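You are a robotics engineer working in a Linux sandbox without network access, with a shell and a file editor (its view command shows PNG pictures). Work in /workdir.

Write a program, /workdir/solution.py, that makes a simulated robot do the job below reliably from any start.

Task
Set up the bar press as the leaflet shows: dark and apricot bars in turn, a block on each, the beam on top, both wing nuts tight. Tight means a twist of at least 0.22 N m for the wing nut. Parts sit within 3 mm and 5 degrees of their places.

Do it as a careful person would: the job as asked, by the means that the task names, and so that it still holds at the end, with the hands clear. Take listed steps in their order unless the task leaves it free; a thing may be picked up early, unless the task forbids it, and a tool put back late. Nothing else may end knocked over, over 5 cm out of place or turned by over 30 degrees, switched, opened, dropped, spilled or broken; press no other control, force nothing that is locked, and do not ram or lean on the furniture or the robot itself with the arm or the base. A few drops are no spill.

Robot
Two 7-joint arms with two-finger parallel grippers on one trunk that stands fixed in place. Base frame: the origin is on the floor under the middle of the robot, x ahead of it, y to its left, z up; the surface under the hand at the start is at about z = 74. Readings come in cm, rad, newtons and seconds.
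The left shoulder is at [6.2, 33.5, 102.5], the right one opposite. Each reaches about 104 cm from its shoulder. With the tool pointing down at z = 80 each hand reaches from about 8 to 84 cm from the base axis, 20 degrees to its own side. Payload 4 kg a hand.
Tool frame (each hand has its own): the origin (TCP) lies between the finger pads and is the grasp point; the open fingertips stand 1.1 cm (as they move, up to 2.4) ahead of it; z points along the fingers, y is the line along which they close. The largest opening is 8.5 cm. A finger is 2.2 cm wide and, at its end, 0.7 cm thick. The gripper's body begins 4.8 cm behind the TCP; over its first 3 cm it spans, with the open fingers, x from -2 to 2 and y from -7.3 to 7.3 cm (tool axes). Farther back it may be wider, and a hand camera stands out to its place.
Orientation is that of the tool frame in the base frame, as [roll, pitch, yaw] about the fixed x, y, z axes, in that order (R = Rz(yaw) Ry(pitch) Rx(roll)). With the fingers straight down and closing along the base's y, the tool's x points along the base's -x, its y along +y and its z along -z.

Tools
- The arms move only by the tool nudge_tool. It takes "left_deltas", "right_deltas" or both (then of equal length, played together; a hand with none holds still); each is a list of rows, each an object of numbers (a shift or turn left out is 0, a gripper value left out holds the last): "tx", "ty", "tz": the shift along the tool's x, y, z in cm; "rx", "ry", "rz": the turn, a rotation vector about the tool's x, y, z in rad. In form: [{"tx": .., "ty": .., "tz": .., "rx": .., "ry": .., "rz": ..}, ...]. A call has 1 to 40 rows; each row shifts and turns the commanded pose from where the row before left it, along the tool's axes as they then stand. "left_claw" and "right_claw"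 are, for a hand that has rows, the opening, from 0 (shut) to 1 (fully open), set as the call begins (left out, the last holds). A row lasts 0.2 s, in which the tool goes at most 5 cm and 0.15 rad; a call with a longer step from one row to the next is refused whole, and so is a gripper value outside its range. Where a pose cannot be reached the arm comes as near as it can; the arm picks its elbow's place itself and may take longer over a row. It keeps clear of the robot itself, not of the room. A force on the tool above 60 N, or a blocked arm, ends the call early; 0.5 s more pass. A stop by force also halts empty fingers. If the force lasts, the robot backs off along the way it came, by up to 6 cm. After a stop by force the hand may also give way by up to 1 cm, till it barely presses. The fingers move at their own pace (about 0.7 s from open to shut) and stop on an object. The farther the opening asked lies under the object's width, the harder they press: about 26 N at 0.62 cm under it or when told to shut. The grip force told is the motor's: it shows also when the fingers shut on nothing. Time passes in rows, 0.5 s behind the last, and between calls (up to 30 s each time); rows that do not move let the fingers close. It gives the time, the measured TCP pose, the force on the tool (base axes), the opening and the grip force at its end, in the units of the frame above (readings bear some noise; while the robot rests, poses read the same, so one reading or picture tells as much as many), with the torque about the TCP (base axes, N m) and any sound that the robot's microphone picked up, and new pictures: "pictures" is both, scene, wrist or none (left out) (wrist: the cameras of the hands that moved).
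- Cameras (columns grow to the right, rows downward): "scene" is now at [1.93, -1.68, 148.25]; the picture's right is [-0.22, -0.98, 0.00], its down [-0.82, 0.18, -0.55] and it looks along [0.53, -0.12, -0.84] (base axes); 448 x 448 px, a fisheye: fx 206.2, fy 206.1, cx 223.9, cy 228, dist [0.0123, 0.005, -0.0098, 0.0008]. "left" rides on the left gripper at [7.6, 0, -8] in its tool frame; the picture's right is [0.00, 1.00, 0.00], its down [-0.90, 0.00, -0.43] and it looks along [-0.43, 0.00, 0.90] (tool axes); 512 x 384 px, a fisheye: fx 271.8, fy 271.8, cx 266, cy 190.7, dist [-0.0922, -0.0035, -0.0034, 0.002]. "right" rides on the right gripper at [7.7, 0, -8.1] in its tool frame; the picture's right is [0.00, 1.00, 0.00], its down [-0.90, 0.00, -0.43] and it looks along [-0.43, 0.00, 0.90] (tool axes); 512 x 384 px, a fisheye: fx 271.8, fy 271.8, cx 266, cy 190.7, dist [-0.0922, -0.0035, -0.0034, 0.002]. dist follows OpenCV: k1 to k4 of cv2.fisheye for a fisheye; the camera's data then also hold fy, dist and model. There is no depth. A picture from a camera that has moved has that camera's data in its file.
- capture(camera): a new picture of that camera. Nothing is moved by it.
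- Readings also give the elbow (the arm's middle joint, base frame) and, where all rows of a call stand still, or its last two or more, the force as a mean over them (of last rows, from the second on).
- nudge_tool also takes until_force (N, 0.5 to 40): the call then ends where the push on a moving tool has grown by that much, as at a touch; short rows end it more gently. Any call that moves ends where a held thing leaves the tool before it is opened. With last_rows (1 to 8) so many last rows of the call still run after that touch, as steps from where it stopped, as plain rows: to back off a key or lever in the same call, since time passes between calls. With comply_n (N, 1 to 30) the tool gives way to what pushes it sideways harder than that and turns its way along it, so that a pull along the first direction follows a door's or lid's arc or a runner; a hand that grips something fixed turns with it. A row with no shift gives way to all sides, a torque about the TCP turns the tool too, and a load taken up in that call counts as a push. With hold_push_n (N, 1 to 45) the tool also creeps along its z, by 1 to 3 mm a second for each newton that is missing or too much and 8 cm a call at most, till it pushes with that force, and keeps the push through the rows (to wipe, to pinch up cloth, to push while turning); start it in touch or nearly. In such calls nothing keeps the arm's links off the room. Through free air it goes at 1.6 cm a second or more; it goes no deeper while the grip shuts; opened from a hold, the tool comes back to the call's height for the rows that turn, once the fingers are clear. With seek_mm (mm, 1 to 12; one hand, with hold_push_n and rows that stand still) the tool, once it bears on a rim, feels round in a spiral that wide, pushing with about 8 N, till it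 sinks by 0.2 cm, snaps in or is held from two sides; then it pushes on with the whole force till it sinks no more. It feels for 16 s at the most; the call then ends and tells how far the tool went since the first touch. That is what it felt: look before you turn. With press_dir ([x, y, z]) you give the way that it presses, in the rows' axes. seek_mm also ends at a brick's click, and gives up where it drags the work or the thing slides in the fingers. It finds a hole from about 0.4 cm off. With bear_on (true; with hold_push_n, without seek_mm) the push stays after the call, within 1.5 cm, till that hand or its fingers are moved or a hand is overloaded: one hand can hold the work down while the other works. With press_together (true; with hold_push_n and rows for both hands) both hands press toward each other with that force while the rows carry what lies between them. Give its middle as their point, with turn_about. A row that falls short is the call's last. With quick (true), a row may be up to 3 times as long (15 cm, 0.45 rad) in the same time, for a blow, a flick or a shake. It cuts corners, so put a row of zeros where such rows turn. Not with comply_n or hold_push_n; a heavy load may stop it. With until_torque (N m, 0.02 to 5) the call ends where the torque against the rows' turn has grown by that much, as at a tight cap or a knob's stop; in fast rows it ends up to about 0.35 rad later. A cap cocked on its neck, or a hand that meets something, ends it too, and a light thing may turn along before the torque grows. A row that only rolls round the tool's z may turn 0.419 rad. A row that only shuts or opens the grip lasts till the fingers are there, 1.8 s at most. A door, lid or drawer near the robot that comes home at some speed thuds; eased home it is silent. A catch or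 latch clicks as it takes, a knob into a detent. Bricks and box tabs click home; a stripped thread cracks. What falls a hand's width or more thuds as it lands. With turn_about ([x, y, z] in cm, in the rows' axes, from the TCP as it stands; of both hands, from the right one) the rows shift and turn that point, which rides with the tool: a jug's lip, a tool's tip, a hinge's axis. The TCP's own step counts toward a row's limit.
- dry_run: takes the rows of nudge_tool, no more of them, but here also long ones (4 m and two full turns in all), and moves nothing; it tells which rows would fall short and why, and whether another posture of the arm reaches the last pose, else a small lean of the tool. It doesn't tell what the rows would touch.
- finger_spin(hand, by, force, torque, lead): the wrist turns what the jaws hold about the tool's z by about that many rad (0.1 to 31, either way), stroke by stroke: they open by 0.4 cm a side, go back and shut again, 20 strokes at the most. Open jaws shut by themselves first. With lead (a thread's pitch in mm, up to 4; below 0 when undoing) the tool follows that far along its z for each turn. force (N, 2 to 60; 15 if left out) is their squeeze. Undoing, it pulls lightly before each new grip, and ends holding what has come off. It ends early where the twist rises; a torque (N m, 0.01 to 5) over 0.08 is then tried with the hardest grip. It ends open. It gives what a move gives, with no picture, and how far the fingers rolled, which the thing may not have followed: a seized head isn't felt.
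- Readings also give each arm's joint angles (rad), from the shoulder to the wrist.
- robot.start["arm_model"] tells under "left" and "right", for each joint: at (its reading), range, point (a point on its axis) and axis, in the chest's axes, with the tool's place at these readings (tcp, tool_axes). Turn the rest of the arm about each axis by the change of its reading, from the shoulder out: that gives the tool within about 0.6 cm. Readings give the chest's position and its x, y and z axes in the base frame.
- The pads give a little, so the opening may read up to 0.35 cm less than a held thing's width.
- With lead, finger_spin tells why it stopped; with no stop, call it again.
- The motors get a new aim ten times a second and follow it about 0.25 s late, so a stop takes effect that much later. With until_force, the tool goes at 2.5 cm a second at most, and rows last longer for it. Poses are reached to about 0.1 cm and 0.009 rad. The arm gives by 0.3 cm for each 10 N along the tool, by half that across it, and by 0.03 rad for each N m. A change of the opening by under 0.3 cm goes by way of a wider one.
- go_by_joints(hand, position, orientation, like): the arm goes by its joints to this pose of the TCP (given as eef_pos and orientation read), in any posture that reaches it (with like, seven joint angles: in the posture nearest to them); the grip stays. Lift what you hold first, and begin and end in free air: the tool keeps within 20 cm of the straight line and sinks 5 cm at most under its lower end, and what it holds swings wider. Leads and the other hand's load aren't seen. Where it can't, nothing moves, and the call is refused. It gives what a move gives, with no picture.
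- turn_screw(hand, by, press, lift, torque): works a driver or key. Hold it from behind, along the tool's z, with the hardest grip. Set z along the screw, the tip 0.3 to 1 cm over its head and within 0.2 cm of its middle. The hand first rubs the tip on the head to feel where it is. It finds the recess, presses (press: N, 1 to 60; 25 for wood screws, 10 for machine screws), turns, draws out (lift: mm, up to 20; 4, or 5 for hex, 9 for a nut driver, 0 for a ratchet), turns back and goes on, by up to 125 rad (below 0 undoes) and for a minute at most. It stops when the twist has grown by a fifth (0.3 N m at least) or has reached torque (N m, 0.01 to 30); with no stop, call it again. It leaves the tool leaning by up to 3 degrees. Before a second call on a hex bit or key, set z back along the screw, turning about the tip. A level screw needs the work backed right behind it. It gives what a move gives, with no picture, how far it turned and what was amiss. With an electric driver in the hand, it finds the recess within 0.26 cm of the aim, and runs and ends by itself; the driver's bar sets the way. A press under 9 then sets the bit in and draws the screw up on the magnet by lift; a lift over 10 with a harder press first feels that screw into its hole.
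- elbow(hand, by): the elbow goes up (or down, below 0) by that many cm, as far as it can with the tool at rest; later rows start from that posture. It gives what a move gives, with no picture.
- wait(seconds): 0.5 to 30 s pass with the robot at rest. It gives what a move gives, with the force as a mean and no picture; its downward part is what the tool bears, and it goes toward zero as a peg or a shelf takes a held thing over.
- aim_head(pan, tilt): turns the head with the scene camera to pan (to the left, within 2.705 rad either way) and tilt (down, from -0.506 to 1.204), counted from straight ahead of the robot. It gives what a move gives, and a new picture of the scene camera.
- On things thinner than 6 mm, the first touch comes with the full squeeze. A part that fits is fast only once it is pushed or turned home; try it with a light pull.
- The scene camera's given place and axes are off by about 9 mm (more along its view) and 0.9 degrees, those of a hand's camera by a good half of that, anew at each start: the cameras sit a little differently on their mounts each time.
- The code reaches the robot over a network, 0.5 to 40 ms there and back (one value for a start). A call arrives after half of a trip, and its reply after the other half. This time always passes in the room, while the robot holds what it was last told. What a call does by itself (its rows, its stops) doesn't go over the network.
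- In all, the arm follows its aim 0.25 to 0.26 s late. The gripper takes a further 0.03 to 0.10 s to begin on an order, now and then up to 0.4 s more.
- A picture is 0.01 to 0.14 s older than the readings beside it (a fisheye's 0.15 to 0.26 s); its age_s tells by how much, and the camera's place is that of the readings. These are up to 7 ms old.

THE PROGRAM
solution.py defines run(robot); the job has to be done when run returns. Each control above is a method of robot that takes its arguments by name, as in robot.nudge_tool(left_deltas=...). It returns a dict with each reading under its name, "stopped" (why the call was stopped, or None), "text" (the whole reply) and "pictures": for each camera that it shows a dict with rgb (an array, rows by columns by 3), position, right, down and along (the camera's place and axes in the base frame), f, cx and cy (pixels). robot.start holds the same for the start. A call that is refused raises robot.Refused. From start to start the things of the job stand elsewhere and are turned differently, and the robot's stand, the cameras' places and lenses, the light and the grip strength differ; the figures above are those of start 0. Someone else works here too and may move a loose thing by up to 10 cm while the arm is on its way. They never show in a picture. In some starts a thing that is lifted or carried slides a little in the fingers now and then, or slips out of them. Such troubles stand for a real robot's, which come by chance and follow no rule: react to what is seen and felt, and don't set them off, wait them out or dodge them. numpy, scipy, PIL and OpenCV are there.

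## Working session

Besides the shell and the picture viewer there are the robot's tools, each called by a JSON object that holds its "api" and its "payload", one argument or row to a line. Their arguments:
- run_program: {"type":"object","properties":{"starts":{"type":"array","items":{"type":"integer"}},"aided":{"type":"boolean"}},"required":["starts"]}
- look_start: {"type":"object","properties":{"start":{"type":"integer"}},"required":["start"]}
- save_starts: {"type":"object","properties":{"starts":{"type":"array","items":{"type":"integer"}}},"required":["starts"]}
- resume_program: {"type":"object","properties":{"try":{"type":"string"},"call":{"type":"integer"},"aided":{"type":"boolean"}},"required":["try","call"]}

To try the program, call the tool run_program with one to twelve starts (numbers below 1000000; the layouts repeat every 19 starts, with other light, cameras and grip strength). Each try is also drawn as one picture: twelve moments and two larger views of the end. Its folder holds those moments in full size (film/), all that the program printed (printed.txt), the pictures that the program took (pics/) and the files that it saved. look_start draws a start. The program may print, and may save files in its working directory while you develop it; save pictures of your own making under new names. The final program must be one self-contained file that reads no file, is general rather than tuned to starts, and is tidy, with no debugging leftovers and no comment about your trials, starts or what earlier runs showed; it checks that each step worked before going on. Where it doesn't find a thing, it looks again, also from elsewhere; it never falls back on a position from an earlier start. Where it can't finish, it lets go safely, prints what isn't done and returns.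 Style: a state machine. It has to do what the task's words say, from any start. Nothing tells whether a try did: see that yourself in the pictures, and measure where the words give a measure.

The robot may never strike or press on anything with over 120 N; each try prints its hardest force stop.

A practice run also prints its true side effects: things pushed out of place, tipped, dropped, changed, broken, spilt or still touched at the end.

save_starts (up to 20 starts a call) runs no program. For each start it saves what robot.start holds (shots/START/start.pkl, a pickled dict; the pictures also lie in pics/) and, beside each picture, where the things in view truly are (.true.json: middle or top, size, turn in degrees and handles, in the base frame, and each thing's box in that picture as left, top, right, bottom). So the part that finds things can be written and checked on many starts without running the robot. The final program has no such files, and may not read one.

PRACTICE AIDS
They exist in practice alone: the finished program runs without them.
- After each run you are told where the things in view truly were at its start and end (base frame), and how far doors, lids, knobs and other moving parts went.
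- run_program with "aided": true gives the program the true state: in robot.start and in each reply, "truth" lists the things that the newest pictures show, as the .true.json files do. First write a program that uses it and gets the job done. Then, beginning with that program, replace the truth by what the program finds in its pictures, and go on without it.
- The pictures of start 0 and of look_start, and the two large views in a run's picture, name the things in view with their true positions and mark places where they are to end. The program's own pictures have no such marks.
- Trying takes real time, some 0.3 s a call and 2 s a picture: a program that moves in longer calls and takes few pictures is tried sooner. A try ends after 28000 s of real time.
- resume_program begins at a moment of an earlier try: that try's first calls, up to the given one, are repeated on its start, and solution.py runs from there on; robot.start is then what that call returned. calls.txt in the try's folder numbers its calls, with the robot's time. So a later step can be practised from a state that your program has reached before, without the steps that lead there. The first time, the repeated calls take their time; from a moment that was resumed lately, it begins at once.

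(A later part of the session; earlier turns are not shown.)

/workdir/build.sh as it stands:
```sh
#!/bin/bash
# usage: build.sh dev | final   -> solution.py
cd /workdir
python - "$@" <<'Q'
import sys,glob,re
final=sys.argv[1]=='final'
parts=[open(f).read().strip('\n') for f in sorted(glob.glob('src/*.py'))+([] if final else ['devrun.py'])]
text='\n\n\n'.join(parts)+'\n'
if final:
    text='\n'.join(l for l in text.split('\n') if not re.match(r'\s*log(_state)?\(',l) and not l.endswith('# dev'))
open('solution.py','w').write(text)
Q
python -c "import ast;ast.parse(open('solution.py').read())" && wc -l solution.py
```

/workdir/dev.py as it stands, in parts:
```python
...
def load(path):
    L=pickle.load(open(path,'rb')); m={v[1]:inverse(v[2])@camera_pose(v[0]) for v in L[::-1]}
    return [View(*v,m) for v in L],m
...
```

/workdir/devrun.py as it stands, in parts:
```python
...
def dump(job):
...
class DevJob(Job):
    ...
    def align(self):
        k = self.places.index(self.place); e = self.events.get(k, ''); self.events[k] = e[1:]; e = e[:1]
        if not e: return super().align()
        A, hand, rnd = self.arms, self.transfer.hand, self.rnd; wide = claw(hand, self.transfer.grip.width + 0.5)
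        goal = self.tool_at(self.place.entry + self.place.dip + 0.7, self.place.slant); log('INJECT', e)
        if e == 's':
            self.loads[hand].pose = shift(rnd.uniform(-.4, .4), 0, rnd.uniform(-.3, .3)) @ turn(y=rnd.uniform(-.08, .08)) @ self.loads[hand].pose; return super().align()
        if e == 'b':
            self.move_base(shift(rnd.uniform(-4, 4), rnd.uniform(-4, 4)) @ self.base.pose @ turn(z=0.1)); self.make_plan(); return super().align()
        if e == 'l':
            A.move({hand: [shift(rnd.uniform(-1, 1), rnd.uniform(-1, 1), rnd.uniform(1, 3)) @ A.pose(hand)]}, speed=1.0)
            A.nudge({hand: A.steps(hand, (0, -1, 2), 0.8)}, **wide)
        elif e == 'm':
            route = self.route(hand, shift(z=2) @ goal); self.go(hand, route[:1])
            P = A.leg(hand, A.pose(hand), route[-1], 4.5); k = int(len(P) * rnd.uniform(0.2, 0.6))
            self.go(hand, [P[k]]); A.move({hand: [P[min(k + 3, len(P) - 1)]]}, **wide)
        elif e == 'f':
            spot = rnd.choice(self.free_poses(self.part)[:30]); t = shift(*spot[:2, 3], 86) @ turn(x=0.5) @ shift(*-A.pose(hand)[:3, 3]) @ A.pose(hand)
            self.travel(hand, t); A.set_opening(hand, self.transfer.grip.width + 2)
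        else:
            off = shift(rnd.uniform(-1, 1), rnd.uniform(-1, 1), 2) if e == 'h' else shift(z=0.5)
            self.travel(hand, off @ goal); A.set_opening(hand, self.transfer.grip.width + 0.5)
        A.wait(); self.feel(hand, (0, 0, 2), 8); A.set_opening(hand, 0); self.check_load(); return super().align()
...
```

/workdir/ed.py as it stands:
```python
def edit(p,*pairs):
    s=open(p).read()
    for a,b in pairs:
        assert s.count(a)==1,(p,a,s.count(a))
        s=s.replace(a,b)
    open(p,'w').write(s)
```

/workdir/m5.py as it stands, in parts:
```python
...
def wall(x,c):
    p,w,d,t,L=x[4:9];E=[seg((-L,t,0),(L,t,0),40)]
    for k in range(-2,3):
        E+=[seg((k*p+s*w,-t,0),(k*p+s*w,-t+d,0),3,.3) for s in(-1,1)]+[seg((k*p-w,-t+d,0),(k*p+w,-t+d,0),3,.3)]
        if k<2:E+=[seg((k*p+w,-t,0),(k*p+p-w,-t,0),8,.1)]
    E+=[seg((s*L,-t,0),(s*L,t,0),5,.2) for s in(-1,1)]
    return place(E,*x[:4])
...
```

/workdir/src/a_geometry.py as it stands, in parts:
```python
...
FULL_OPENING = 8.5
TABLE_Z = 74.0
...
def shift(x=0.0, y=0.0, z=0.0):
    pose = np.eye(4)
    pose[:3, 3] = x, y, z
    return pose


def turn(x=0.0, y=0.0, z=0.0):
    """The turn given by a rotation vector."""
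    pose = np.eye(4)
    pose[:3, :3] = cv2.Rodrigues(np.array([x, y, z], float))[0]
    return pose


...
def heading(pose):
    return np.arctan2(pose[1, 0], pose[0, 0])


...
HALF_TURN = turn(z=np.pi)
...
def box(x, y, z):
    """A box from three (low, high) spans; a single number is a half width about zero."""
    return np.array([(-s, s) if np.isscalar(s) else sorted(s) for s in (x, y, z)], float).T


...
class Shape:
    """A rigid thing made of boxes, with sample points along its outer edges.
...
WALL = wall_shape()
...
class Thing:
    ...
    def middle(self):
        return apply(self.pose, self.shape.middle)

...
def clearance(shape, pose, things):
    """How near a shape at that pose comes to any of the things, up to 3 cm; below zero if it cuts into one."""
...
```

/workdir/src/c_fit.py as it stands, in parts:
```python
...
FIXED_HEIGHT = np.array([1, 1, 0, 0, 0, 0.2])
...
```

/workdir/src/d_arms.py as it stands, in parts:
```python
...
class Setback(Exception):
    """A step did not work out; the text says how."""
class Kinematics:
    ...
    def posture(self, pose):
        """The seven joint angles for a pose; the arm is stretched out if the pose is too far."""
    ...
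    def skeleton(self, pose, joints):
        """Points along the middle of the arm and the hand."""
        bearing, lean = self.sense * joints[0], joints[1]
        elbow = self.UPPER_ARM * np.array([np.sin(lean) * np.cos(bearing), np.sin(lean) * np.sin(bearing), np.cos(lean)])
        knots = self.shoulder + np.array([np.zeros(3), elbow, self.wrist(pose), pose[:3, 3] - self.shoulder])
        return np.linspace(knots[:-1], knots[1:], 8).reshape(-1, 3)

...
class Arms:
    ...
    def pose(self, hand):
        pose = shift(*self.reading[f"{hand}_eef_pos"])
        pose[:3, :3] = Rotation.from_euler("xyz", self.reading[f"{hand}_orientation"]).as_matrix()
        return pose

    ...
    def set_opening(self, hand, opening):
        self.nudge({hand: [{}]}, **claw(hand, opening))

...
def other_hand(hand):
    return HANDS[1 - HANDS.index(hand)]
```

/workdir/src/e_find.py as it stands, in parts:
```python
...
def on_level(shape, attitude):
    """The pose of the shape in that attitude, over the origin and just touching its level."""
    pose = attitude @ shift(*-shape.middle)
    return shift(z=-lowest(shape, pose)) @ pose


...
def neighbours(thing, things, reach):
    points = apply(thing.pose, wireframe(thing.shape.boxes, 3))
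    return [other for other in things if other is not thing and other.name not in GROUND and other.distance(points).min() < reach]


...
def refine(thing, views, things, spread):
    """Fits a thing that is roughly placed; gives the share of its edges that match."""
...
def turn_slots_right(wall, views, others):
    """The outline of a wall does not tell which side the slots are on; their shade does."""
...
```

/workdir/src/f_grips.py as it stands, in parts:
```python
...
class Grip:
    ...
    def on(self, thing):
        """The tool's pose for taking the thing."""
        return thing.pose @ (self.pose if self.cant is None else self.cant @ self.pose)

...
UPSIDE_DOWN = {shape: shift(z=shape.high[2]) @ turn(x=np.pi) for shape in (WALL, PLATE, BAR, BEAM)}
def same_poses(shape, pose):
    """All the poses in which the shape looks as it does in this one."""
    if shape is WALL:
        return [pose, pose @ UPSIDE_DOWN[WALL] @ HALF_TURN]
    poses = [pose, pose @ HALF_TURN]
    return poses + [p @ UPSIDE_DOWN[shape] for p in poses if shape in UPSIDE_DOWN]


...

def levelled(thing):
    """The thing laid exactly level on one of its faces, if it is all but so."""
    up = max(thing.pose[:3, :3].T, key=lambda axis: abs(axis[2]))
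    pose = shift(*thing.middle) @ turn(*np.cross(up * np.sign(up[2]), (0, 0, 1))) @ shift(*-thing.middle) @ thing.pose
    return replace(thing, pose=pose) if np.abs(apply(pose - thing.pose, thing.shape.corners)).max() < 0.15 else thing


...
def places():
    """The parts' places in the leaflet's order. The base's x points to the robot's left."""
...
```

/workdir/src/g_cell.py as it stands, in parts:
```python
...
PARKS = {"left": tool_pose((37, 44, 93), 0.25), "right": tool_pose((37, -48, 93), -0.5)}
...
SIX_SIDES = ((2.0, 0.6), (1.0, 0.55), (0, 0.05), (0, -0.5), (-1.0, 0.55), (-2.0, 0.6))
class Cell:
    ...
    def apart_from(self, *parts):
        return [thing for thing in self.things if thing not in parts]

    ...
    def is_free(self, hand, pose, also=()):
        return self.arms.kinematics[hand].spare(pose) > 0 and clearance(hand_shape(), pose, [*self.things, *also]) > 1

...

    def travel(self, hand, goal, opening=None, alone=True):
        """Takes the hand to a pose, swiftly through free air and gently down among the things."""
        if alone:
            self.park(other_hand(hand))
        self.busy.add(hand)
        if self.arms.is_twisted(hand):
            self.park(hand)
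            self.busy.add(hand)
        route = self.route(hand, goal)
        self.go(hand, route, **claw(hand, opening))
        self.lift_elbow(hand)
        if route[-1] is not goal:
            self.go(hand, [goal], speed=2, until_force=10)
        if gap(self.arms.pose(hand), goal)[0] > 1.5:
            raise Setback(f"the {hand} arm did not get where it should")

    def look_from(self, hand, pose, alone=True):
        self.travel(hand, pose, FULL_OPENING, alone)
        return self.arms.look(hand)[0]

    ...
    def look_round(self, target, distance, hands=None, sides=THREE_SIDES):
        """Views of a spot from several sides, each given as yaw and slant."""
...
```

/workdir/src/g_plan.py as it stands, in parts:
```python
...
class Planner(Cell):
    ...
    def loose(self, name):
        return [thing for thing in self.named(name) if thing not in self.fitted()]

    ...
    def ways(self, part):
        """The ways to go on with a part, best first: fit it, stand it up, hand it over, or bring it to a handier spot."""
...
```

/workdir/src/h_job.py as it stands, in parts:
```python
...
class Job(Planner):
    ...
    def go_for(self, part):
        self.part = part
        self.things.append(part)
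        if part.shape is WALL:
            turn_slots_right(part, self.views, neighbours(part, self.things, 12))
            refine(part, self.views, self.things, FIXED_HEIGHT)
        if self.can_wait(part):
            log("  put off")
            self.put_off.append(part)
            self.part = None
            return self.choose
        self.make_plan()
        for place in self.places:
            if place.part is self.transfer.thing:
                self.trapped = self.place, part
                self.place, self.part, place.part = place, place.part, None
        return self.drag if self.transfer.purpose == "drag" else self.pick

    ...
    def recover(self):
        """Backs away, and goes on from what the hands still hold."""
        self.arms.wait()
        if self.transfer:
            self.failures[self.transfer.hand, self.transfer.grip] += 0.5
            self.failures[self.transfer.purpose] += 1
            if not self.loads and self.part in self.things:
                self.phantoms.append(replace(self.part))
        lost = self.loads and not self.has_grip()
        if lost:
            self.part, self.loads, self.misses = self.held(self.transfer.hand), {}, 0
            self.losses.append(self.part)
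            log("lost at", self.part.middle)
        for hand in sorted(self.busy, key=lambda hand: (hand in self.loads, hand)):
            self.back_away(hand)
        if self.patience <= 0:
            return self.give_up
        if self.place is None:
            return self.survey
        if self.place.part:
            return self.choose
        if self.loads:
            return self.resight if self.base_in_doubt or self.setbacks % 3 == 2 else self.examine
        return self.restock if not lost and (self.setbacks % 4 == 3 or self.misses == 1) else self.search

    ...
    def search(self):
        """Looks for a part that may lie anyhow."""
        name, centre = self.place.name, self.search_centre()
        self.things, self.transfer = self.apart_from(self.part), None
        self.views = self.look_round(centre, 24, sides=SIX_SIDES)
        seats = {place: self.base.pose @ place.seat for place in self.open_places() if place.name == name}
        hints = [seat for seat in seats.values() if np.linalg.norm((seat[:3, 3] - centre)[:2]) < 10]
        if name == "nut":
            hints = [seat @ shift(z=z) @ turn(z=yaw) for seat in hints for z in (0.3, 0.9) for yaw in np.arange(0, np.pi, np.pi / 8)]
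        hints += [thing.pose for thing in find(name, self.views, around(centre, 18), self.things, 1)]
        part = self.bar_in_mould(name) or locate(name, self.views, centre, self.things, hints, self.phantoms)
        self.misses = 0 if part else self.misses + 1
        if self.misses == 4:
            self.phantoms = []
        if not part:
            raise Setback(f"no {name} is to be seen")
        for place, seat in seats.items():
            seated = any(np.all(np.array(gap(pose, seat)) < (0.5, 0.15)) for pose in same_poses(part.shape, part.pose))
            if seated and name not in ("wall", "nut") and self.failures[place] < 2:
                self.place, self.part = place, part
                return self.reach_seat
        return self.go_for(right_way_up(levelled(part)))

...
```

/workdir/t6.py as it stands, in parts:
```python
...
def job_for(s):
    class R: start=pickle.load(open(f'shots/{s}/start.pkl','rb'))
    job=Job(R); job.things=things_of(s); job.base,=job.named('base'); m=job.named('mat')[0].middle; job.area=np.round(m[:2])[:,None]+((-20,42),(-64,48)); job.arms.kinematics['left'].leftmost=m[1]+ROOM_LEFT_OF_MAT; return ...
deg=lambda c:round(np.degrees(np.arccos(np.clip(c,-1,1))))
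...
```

View /workdir/v/a.png

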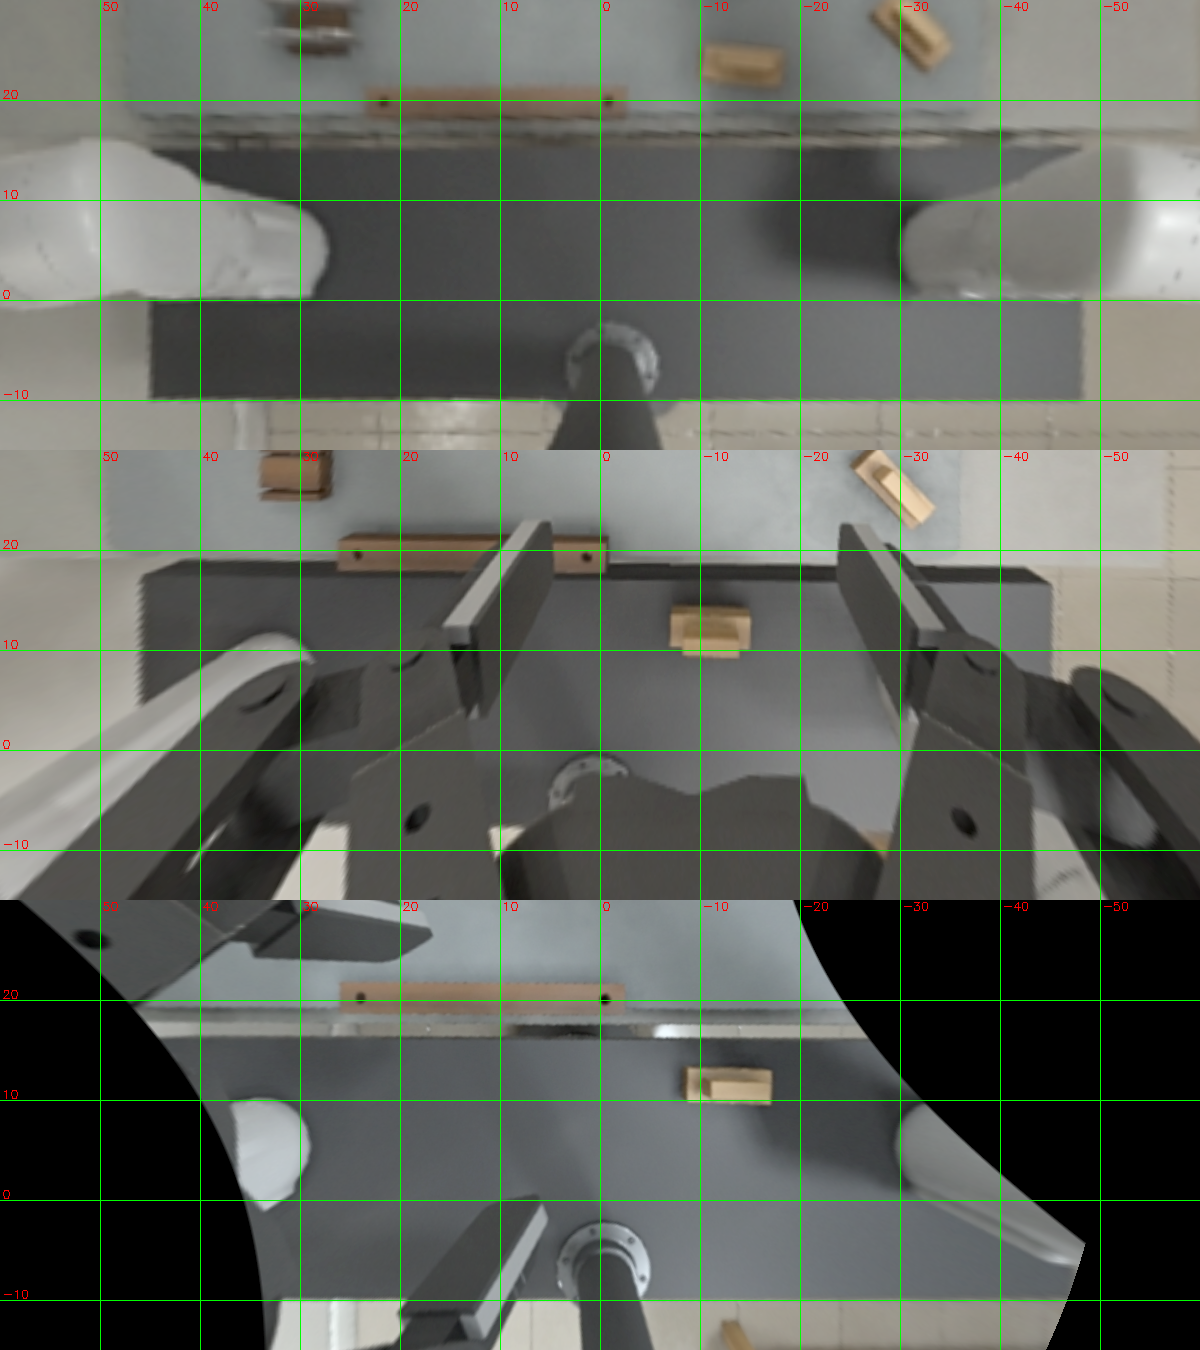

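```bash
cd /workdir; grep -n "SHOULDER_BAR\|shoulder bar\|WORK_AREA\|UPSIDE_DOWN\|other_arm\|self.area" src/*.py devrun.py dev.py | cut -c1-190; sed -n 1,60p dev.py | cut -c1-220; cat t6.py | head -30 | cut -c1-200
```

```text
src/a_geometry.py:24:WORK_AREA = ((15.0, 92.0), (-70.0, 62.0))
src/a_geometry.py:256:SHOULDER_BAR = Thing("shoulder bar", Shape([], bulk=[box((-3, 14), 42, (84, 89.7))], spacing=2), np.eye(4))
src/b_view.py:52:            ground = ground[self.sees(ground) & (ground[..., 0] > WORK_AREA[0][0] + 10)]
src/d_arms.py:19:        self.other_arm, self.leftmost = None, np.inf
src/d_arms.py:59:        return min(spare, (cdist(skeleton, self.other_arm).min() - 16) / 20, (self.leftmost - skeleton[:, 1].max()) / 20)
src/e_find.py:144:    plan = Plan(views, area, kind.level, [t for t in things if t.name in ("leaflet", "shoulder bar")])
src/f_grips.py:73:UPSIDE_DOWN = {shape: shift(z=shape.high[2]) @ turn(x=np.pi) for shape in (WALL, PLATE, BAR, BEAM)}
src/f_grips.py:79:        return [pose, pose @ UPSIDE_DOWN[WALL] @ HALF_TURN]
src/f_grips.py:81:    return poses + [p @ UPSIDE_DOWN[shape] for p in poses if shape in UPSIDE_DOWN]
src/g_cell.py:14:        self.things = [TABLE, SHOULDER_BAR]
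src/g_cell.py:15:        self.area, self.loads = None, {}
src/g_cell.py:19:            self.arms.kinematics[other_hand(hand)].other_arm = arm.skeleton(PARKS[hand], arm.posture(PARKS[hand]))
src/g_plan.py:184:                    outside = np.abs(moved.middle[:2] - moved.middle[:2].clip(*(self.area + (6, -6)).T)).sum()
src/h_job.py:46:        self.things = [TABLE, SHOULDER_BAR]
src/h_job.py:49:        self.base = self.find_one("base", WORK_AREA)
src/h_job.py:77:        mat = self.find_one("mat", WORK_AREA)
src/h_job.py:78:        self.area = np.round(mat.middle[:2])[:, None] + ((-20, 42), (-64, 48))
src/h_job.py:80:        self.things += find("tray", self.views, WORK_AREA, self.things, 1)
src/h_job.py:89:            self.things += find(name, self.views, self.area, self.things + self.phantoms, count - len(self.named(name)))
src/h_job.py:565:        return np.r_[centre[:2].clip(*self.area.T), MAT_Z + 2.6]
devrun.py:27:SHAPES = dict(BASE=BASE, WALL=WALL, PLATE=PLATE, BAR=BAR, BLOCK=BLOCK, BEAM=BEAM, NUT=NUT, MAT=MAT, TRAY=TRAY, LEAFLET=LEAFLET, RACK=RACK, WRACK=RACKS[WALL], PRACK=RACKS[PLATE],
dev.py:37:    sh={k:v.shape for k,v in KINDS.items()}; sh['rack']=RACK; sh['rack wall']=RACKS[WALL]; sh['rack plate']=RACKS[PLATE]; sh['table']=TABLE.shape; sh['shoulder bar']=SHOULDER_BAR.s
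dev.py:51:SHAPES = dict(BASE=BASE, WALL=WALL, PLATE=PLATE, BAR=BAR, BLOCK=BLOCK, BEAM=BEAM, NUT=NUT, MAT=MAT, TRAY=TRAY, LEAFLET=LEAFLET, RACK=RACK, WRACK=RACKS[WALL], PRACK=RACKS[PLATE], TA
import pickle,glob,json,time,traceback
for f in sorted(glob.glob('/workdir/src/*.py')): exec(compile(open(f).read(),f,'exec'))
from PIL import Image
RACK=Shape([box(4.9, 2.2, (-4.4, -3.4))], spacing=20)
np.set_printoptions(precision=2,suppress=True,linewidth=160)
def load(path):
    L=pickle.load(open(path,'rb')); m={v[1]:inverse(v[2])@camera_pose(v[0]) for v in L[::-1]}
    return [View(*v,m) for v in L],m
def truth(s):
    seen={}
    for c in ('scene','left','right'):
        for t in json.load(open(f'/workdir/shots/{s%19}/pics/000_{c}.true.json'))['things']: seen[(t['name'],tuple(t['centre']))]=t
    return list(seen.values())
def u8(a): return np.clip(a,0,255).astype(np.uint8)
def save(ims,out='/workdir/v/a.png',cols=3):
    ims=[u8(i if i.ndim==3 else np.dstack([i]*3)) for i in ims]
    h=max(i.shape[0] for i in ims);w=max(i.shape[1] for i in ims);rows=-(-len(ims)//cols)
    S=np.zeros((rows*h,cols*w,3),np.uint8)
    for k,i in enumerate(ims): S[k//cols*h:k//cols*h+i.shape[0],k%cols*w:k%cols*w+i.shape[1]]=i
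    Image.fromarray(S).save(out)
def overlay(v,things,s=2,at=None,half=(60,80)):
    im=u8(cv2.resize(v.rgb,None,fx=s,fy=s,interpolation=cv2.INTER_CUBIC)).copy()
    for t in things:
        P=apply(t.pose,t.shape.points); P=P[v.sees(P,things)]
        for u in v.project(P): cv2.circle(im,tuple(int(a) for a in np.round((u*s+(s-1)/2)*4)),3,(0,255,0),-1,cv2.LINE_AA,2)
    if at is not None:
        u=np.clip(v.project(np.array(at,float)),0,511);u=(u*s).astype(int);b=200*s;im=cv2.copyMakeBorder(im,b,b,b,b,0)
        im=im[u[1]+b-half[0]*s:u[1]+b+half[0]*s,u[0]+b-half[1]*s:u[0]+b+half[1]*s]
    return im
def data(s):
    V,m=load(sorted(glob.glob(f'/workdir/runs/00[89]_start{s}/views.pkl'))[-1])
    import os
    if os.path.exists(f'/workdir/v/mounts{s}.pkl'): m.update(pickle.load(open(f'/workdir/v/mounts{s}.pkl','rb'))[0])
    return V
LAY=[s for s in range(19) if s!=1]
def things_of(s):
    sh={k:v.shape for k,v in KINDS.items()}; sh['rack']=RACK; sh['rack wall']=RACKS[WALL]; sh['rack plate']=RACKS[PLATE]; sh['table']=TABLE.shape; sh['shoulder bar']=SHOULDER_BAR.shape
    return [Thing('rack' if n[:4]=='rack' else n,sh[n],p) for n,p in pickle.load(open(f'/workdir/v/things{s}.pkl','rb'))]
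def run_views(d):
    m=pickle.load(open(f'{d}/mounts.pkl','rb')) if glob.glob(f'{d}/mounts.pkl') else {h:np.eye(4) for h in HANDS}
    return {int(f[-8:-4]):View(*pickle.load(open(f,'rb'))[:4],m) for f in sorted(glob.glob(f'{d}/view*.pkl'))}
def facing(v,c,half=3.2,res=55,normal=None,up=(0,0,1)):
    """picture rectified on a plane through c; red ticks every cm"""
    n=unit(v.camera[:3,3]-c) if normal is None else unit(np.array(normal,float)); r=unit(np.cross(up,n)); u=np.cross(n,r)
    t=np.arange(-half,half,1/res); G=c+t[None,:,None]*r-t[:,None,None]*u
    px=v.project(G).astype(np.float32); im=u8(cv2.remap(v.rgb,px[...,0],px[...,1],cv2.INTER_CUBIC)).copy()
    for k in np.arange(-int(half),int(half)+.1,.5):
        i=int(round((k+half)*res)); L=4+6*(k%1==0)+8*(k==0)
        if 0<=i<len(t): im[:L,i]=im[i,:L]=im[-L:,i]=im[i,-L:]=(255,0,0)
    return im
SHAPES = dict(BASE=BASE, WALL=WALL, PLATE=PLATE, BAR=BAR, BLOCK=BLOCK, BEAM=BEAM, NUT=NUT, MAT=MAT, TRAY=TRAY, LEAFLET=LEAFLET, RACK=RACK, WRACK=RACKS[WALL], PRACK=RACKS[PLATE], TABLE=TABLE.shape, SB=SHOULDER_BAR.shape)
def state_things(d,n=None):
    f=sorted(glob.glob(f'{d}/state*.pkl')); f=f[-1] if n is None else f'{d}/state{n:04d}.pkl'
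    return [Thing(a,SHAPES[s],p) for a,s,p in pickle.load(open(f,'rb'))['things']]
def job_of(d,n=None):
    f=sorted(glob.glob(f'{d}/state*.pkl')); f=f[-1] if n is None else f'{d}/state{n:04d}.pkl'
    D=pickle.load(open(f,'rb'))
    class R: start={**D['start'],'pictures':pickle.load(open('/workdir/shots/0/start.pkl','rb'))['pictures']}
    job=Job(R); job.arms.mounts.update(D['mounts']); job.things=[Thing(a,SHAPES[s],p) for a,s,p in D['things']]; job.base,=job.named('base'); job.area=D['area']; job.arms.kinematics['left'].leftmost=job.named('mat')[0].m
    for p,i in zip(job.places,D['parts']): p.part=None if i is None else job.things[i]
exec(open('/workdir/dev.py').read())
import sys
def log(*a): pass
def job_for(s):
    class R: start=pickle.load(open(f'shots/{s}/start.pkl','rb'))
    job=Job(R); job.things=things_of(s); job.base,=job.named('base'); m=job.named('mat')[0].middle; job.area=np.round(m[:2])[:,None]+((-20,42),(-64,48)); job.arms.kinematics['left'].leftmost=m[1]+ROOM
deg=lambda c:round(np.degrees(np.arccos(np.clip(c,-1,1))))
if __name__=='__main__':
  for s in map(int,sys.argv[1:]):
    job=job_for(s); out=[]; t0=time.time()
    for place in job.places:
        job.place=place; parts=job.loose(place.name)
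        plans=[p for p in map(job.plan_fitting,parts) if p]
        if plans:
            p=min(plans,key=lambda p:p.cost); part=p.thing
            if p.cost>0.8: out.append(f'{place.name[0]}:{p.hand[0]}{p.cost:.1f}')
        elif parts:
            job.part=part=parts[0]; t1=time.time(); p=next(filter(None,job.ways(part)),None)
            out.append(f'[{place.name} {part.middle[:2].round()} {deg(part.pose[2,2])} {time.time()-t1:.0f}s -> '+(f'{p.purpose} {p.hand} w{p.grip.width} {p.goal[:2,3].round()} tilt{deg(abs(p.goal[2,2
        else: out.append('missing'); part=Thing(place.name,KINDS[place.name].shape,np.eye(4)); job.things.append(part)
        part.pose=job.base.pose@place.seat; place.part=part
    print(s,round(time.time()-t0),' '.join(out),flush=True)
```

```bash
cd /workdir; (timeout 280 python t6.py 0 2 3 4 5 6 7 8 9 > /tmp/a0.txt 2>&1 & timeout 280 python t6.py 10 11 12 13 14 15 16 17 18 > /tmp/b0.txt 2>&1; wait)
python - <<'E'
from ed import edit
import re
edit('src/a_geometry.py',('''SHOULDER_BAR = Thing("shoulder bar", Shape([], bulk=[box((-3, 14), 42, (84, 89.7))], spacing=2), np.eye(4))
TABLE = Thing("table", Shape([], bulk=[box((19, 120), 90, (70, TABLE_Z))], spacing=50), np.eye(4))
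''','''# The robot's deck, on which the arms and the head's mast stand, is level with the table and counts as part of it.
TABLE = Thing("table", Shape([], bulk=[box((17, 120), 90, (70, TABLE_Z)), box((-10, 17), 46, (70, TABLE_Z))], spacing=50), np.eye(4))
TRUNK = Thing("trunk", Shape([], bulk=[box((1, 11), (s * 28, s * 38), (TABLE_Z, 108)) for s in (-1, 1)]
                             + [box((-11, -2), 4.5, (TABLE_Z, 150))], spacing=2), np.eye(4))
MAST = np.linspace((-6.5, 0, TABLE_Z), (-3, 0, 150), 12)
'''))
for f in ('src/g_cell.py','src/h_job.py','dev.py','devrun.py'):
    s=open(f).read().replace('SHOULDER_BAR','TRUNK'); open(f,'w').write(s)
edit('src/e_find.py',('"shoulder bar"','"trunk"'))
edit('src/g_cell.py',('''            self.arms.kinematics[other_hand(hand)].other_arm = arm.skeleton(PARKS[hand], arm.posture(PARKS[hand]))''',
'''            self.arms.kinematics[other_hand(hand)].keep_off = np.r_[MAST, arm.skeleton(PARKS[hand], arm.posture(PARKS[hand]))]'''),
('def travel(self, hand, goal, opening=None, alone=True):','def travel(self, hand, goal, opening=None, alone=True, slack=1.5):'),
('goal)[0] > 1.5:','goal)[0] > slack:'),
('self.travel(hand, pose, FULL_OPENING, alone)','self.travel(hand, pose, FULL_OPENING, alone, slack=12)'))
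edit('src/d_arms.py',('self.other_arm, self.leftmost = None, np.inf','self.keep_off, self.leftmost = MAST, np.inf'),('self.other_arm','self.keep_off'))
edit('src/f_grips.py',('''    """All the poses in which the shape looks as it does in this one."""
    if shape is WALL:
        return [pose, pose @ UPSIDE_DOWN[WALL] @ HALF_TURN]
''','''    """All the poses in which a part is as good as in this one."""
    if shape is WALL:
        return [pose]
'''),('''def levelled(thing):''','''def turn_top_right(wall, before):
    """A wall looks the same end over end. Its top is the upper edge; if it lies flat, its ends point as they did before."""
    poses = wall.pose, wall.pose @ UPSIDE_DOWN[WALL] @ HALF_TURN
    wall.pose = max(poses, key=lambda pose: 3 * pose[2, 2] + pose[:3, 0] @ before[:3, 0])


def levelled(thing):'''))
edit('src/h_job.py',('''        self.part = part
        self.things.append(part)
        if part.shape is WALL:
            turn_slots_right(part, self.views, neighbours(part, self.things, 12))
            refine(part, self.views, self.things, FIXED_HEIGHT)
''','''        if part.shape is WALL:
            turn_slots_right(part, self.views, neighbours(part, self.things, 12))
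            turn_top_right(part, (self.part or part).pose)
            refine(part, self.views, self.things, FIXED_HEIGHT)
        self.part = part
        self.things.append(part)
'''),('''            self.losses.append(self.part)
''','''            self.losses.append(self.part)
            self.area[0, 0] = np.clip(round(self.part.middle[0]) - 20, 2, self.area[0, 0])
'''),('''        self.things, self.transfer = self.apart_from(self.part), None
        self.views = self.look_round''','''        self.things, self.transfer = self.apart_from(self.part), None
        self.misses += 1
        if self.misses == 5:
            self.phantoms = []
        self.views = self.look_round'''),('''        self.misses = 0 if part else self.misses + 1
        if self.misses == 4:
            self.phantoms = []
        if not part:
            raise Setback(f"no {name} is to be seen")
''','''        if not part:
            raise Setback(f"no {name} is to be seen")
        self.misses = 0
'''))
edit('devrun.py',("        elif e == 'f':",'''        elif e == 'p':
            spots = [shift(rnd.uniform(10, 15), rnd.uniform(-20, 20), 82) @ turn(z=rnd.uniform(-1, 1)) @ turn(y=0.3) @ shift(*-A.pose(hand)[:3, 3]) @ A.pose(hand) for _ in range(60)]
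            self.travel(hand, next(t for t in spots if self.is_free(hand, t))); A.set_opening(hand, self.transfer.grip.width + 2)
        elif e == 'f':'''))
E
(timeout 280 python t6.py 0 2 3 4 5 6 7 8 9 > /tmp/a.txt 2>&1 & timeout 280 python t6.py 10 11 12 13 14 15 16 17 18 > /tmp/b.txt 2>&1; wait); f() { cat $@ | sed -E 's/^([0-9]+) [0-9]+/\1/; s/ [0-9]+s / /g'; }; diff <(f /tmp/a0.txt /tmp/b0.txt) <(f /tmp/a.txt /tmp/b.txt) && echo same; wc -l /tmp/a.txt /tmp/b.txt
```

```text
8c8
< 8 p:r1.1 p:r1.2 [apricot bar [ 53. -40.] 90 -> set down right w7.6 [28. -3.] tilt0 leans 60,30 c4.8] b:r2.6
---
> 8 p:r1.1 p:r1.2 [apricot bar [ 53. -40.] 90 -> set down right w7.6 [28. -3.] tilt0 leans 60,30 c4.8]
   9 /tmp/a.txt
   9 /tmp/b.txt
  18 total
```

```bash
cd /workdir; cat > t35.py <<'E'
import sys; args=sys.argv[1:]; sys.argv=sys.argv[:1]; __name__='x'
exec(open('t6.py').read())
import random; rnd=random.Random(int(args[0]))
for k in (0,2,7,11,15,16)*2:
    job=job_for(8)
    for place in job.places[:k]:
        part=job.loose(place.name)[0]; part.pose=job.base.pose@place.seat; place.part=part
    job.place=job.places[k]; job.part=part=job.loose(job.place.name)[0]
    for _ in range(200):
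        roll=90 if k<7 else rnd.choice((0,0,90)); part.pose=shift(rnd.uniform(7,15),rnd.uniform(-24,24),74)@turn(z=rnd.uniform(0,6.3))@on_level(part.shape,turn(x=np.radians(roll)))
        if clearance(part.shape,shift(z=.3)@part.pose,job.apart_from(part))>0.1: break
    job.look_from=lambda h,p:h[0]; views=job.look_round(part.middle+(0,0,2),24,sides=SIX_SIDES)
    t1=time.time(); p=next(filter(None,job.ways(part)),None)
    print(part.name,part.middle[:2].round(),roll,round(np.degrees(heading(part.pose))),''.join(views),f'{time.time()-t1:.0f}s',p and (p.purpose,p.hand,round(p.cost,1),deg(-p.grip.on(part)[2,2])),flush=True)
E
(timeout 400 python t35.py 1 > /tmp/a.txt 2>&1 & timeout 400 python t35.py 2 > /tmp/b.txt 2>&1; wait); cat /tmp/a.txt /tmp/b.txt
```

```text
wall [ 8. 17.] 90 -84 llll 2s ('drag', 'left', np.float64(2.1), 17)
plate [ 9. -0.] 90 162 rrrr 17s ('hand over', 'right', np.float64(5.1), 10)
dark bar [ 10. -14.] 90 176 rrrr 12s ('hand over', 'left', np.float64(4.7), 10)
block [10. 13.] 0 1 llll 0s ('fit', 'right', np.float64(2.1), 15)
beam [13.  1.] 0 -84 llll 0s ('fit', 'right', np.float64(2.3), 0)
nut [11. -7.] 0 -116 rrrr 0s ('set down', 'right', np.float64(1.1), 7)
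wall [8. 6.] 90 -99 llll 2s ('drag', 'left', np.float64(2.1), 17)
plate [ 9. 12.] 90 -37 llll 8s ('hand over', 'left', np.float64(5.2), 10)
dark bar [11. 22.] 90 -177 llllr 9s ('hand over', 'right', np.float64(4.6), 30)
block [  9. -10.] 90 -9 rrrr 2s ('set down', 'left', np.float64(2.1), 20)
beam [8. 2.] 90 -106 llll 2s ('drag', 'left', np.float64(1.7), 17)
nut [ 13. -20.] 90 -120 rrrrr 0s ('drag', 'left', np.float64(2.0), 17)
wall [ 8. 16.] 90 -94 llll 2s ('drag', 'left', np.float64(2.1), 17)
plate [12. -9.] 90 -141 rrrrr 27s ('hand over', 'right', np.float64(5.1), 10)
dark bar [7. 9.] 90 1 llll 16s ('hand over', 'left', np.float64(4.7), 10)
block [10. 11.] 90 -1 llll 4s ('set down', 'right', np.float64(2.0), 20)
beam [11. -3.] 0 97 rrrr 0s ('fit', 'right', np.float64(2.8), 11)
nut [14. -7.] 0 -24 rrrrr 0s ('set down', 'left', np.float64(1.0), 7)
wall [  8. -15.] 90 83 rrrr 2s ('drag', 'right', np.float64(2.0), 17)
plate [  8. -16.] 90 -176 rrrr 1s ('hand over', 'left', np.float64(5.4), 10)
dark bar [15.  8.] 0 66 lllll 0s ('fit', 'left', np.float64(1.0), 7)
block [13. 11.] 0 -33 lllll 0s ('fit', 'left', np.float64(1.0), 7)
beam [ 8. 12.] 0 -102 llll 0s ('fit', 'right', np.float64(3.9), 16)
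nut [ 12. -12.] 0 101 rrrrr 2s ('drag', 'right', np.float64(1.7), 17)
```

```bash
cd /workdir; cat bars.py | cut -c1-240; python - <<'E'
import json
s=json.load(open('scen.json'))
s.update({"84":"0 1 3 5 7p 11p","81":"15p 16p","82":"0m 1p","91":"0f 1m 2p","92":"0l 1h 3 5 7h","93":"0m 1l 3 2 8h"})
json.dump(s,open('scen.json','w'))
E
python bars.py 042 112:46.8,2.1,-89 113:56.8,-3.9,-91 114:61.9,-5,179 115:68.1,-7.3,114 116:56.8,11.1,-91 117:51.7,6.1,-90 118:60.1,3.2,2 119:39.8,3.4,-91 120:46.1,2.6,-91 121:59.1,5.6,178 122:41.8,6,-90 123:56.7,1,-90; ./build.sh dev
```

```text
# usage: bars.py RUN start:x,y,turn ...  -> contact sheet of the hand picture that best shows the four bars in the mould
exec(open('/workdir/dev.py').read())
import sys
ims=[]
for a in sys.argv[2:]:
    s,b=a.split(':'); x,y,t=map(float,b.split(',')); B=shift(x,y,79.75)@turn(z=np.radians(t)%np.pi); best=None
    for f in sorted(glob.glob(f'runs/{sys.argv[1]}_start{s}/pics/*.json')):
        p=json.load(open(f))
        if 'scene' in f or np.hypot(p['position'][0]-x,p['position'][1]-y)>16 or p['position'][2]>100: continue
        p['rgb']=np.array(Image.open(f[:-4]+'png').convert('RGB')); v=View(p,'h',camera_pose(p),8,{'h':np.eye(4)})
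        P=apply(B,np.array([[(cx,cy,0) for cy in np.linspace(-2.8,2.8,7)] for cx in 3.55*np.array([1.5,.5,-.5,-1.5])]))
        C=np.median(sample(v.rgb,v.project(P)),1); L=np.log(C[:,0]+5); sc=min(L[1]-L[0],L[1]-L[2],L[3]-L[2])+0.3*min(np.log(C[[1,3],0]/C[[1,3],2]))
        if best is None or sc>best[0]: best=(sc,v,f,C)
    sc,v,f,C=best; G=apply(B,level_grid(((-13,13),(-7,7)),0.06,0)); im=sample(v.rgb,v.project(G))[::-1].transpose(1,0,2)[::-1]
    ims.append(label(np.ascontiguousarray(im),f'{s} {f[-14:-5]}'))
save(ims,cols=3)
2415 solution.py/workdir/bars.py:12: RuntimeWarning: invalid value encountered in divide
  C=np.median(sample(v.rgb,v.project(P)),1); L=np.log(C[:,0]+5); sc=min(L[1]-L[0],L[1]-L[2],L[3]-L[2])+0.3*min(np.log(C[[1,3],0]/C[[1,3],2]))
/workdir/bars.py:12: RuntimeWarning: divide by zero encountered in divide
  C=np.median(sample(v.rgb,v.project(P)),1); L=np.log(C[:,0]+5); sc=min(L[1]-L[0],L[1]-L[2],L[3]-L[2])+0.3*min(np.log(C[[1,3],0]/C[[1,3],2]))
```

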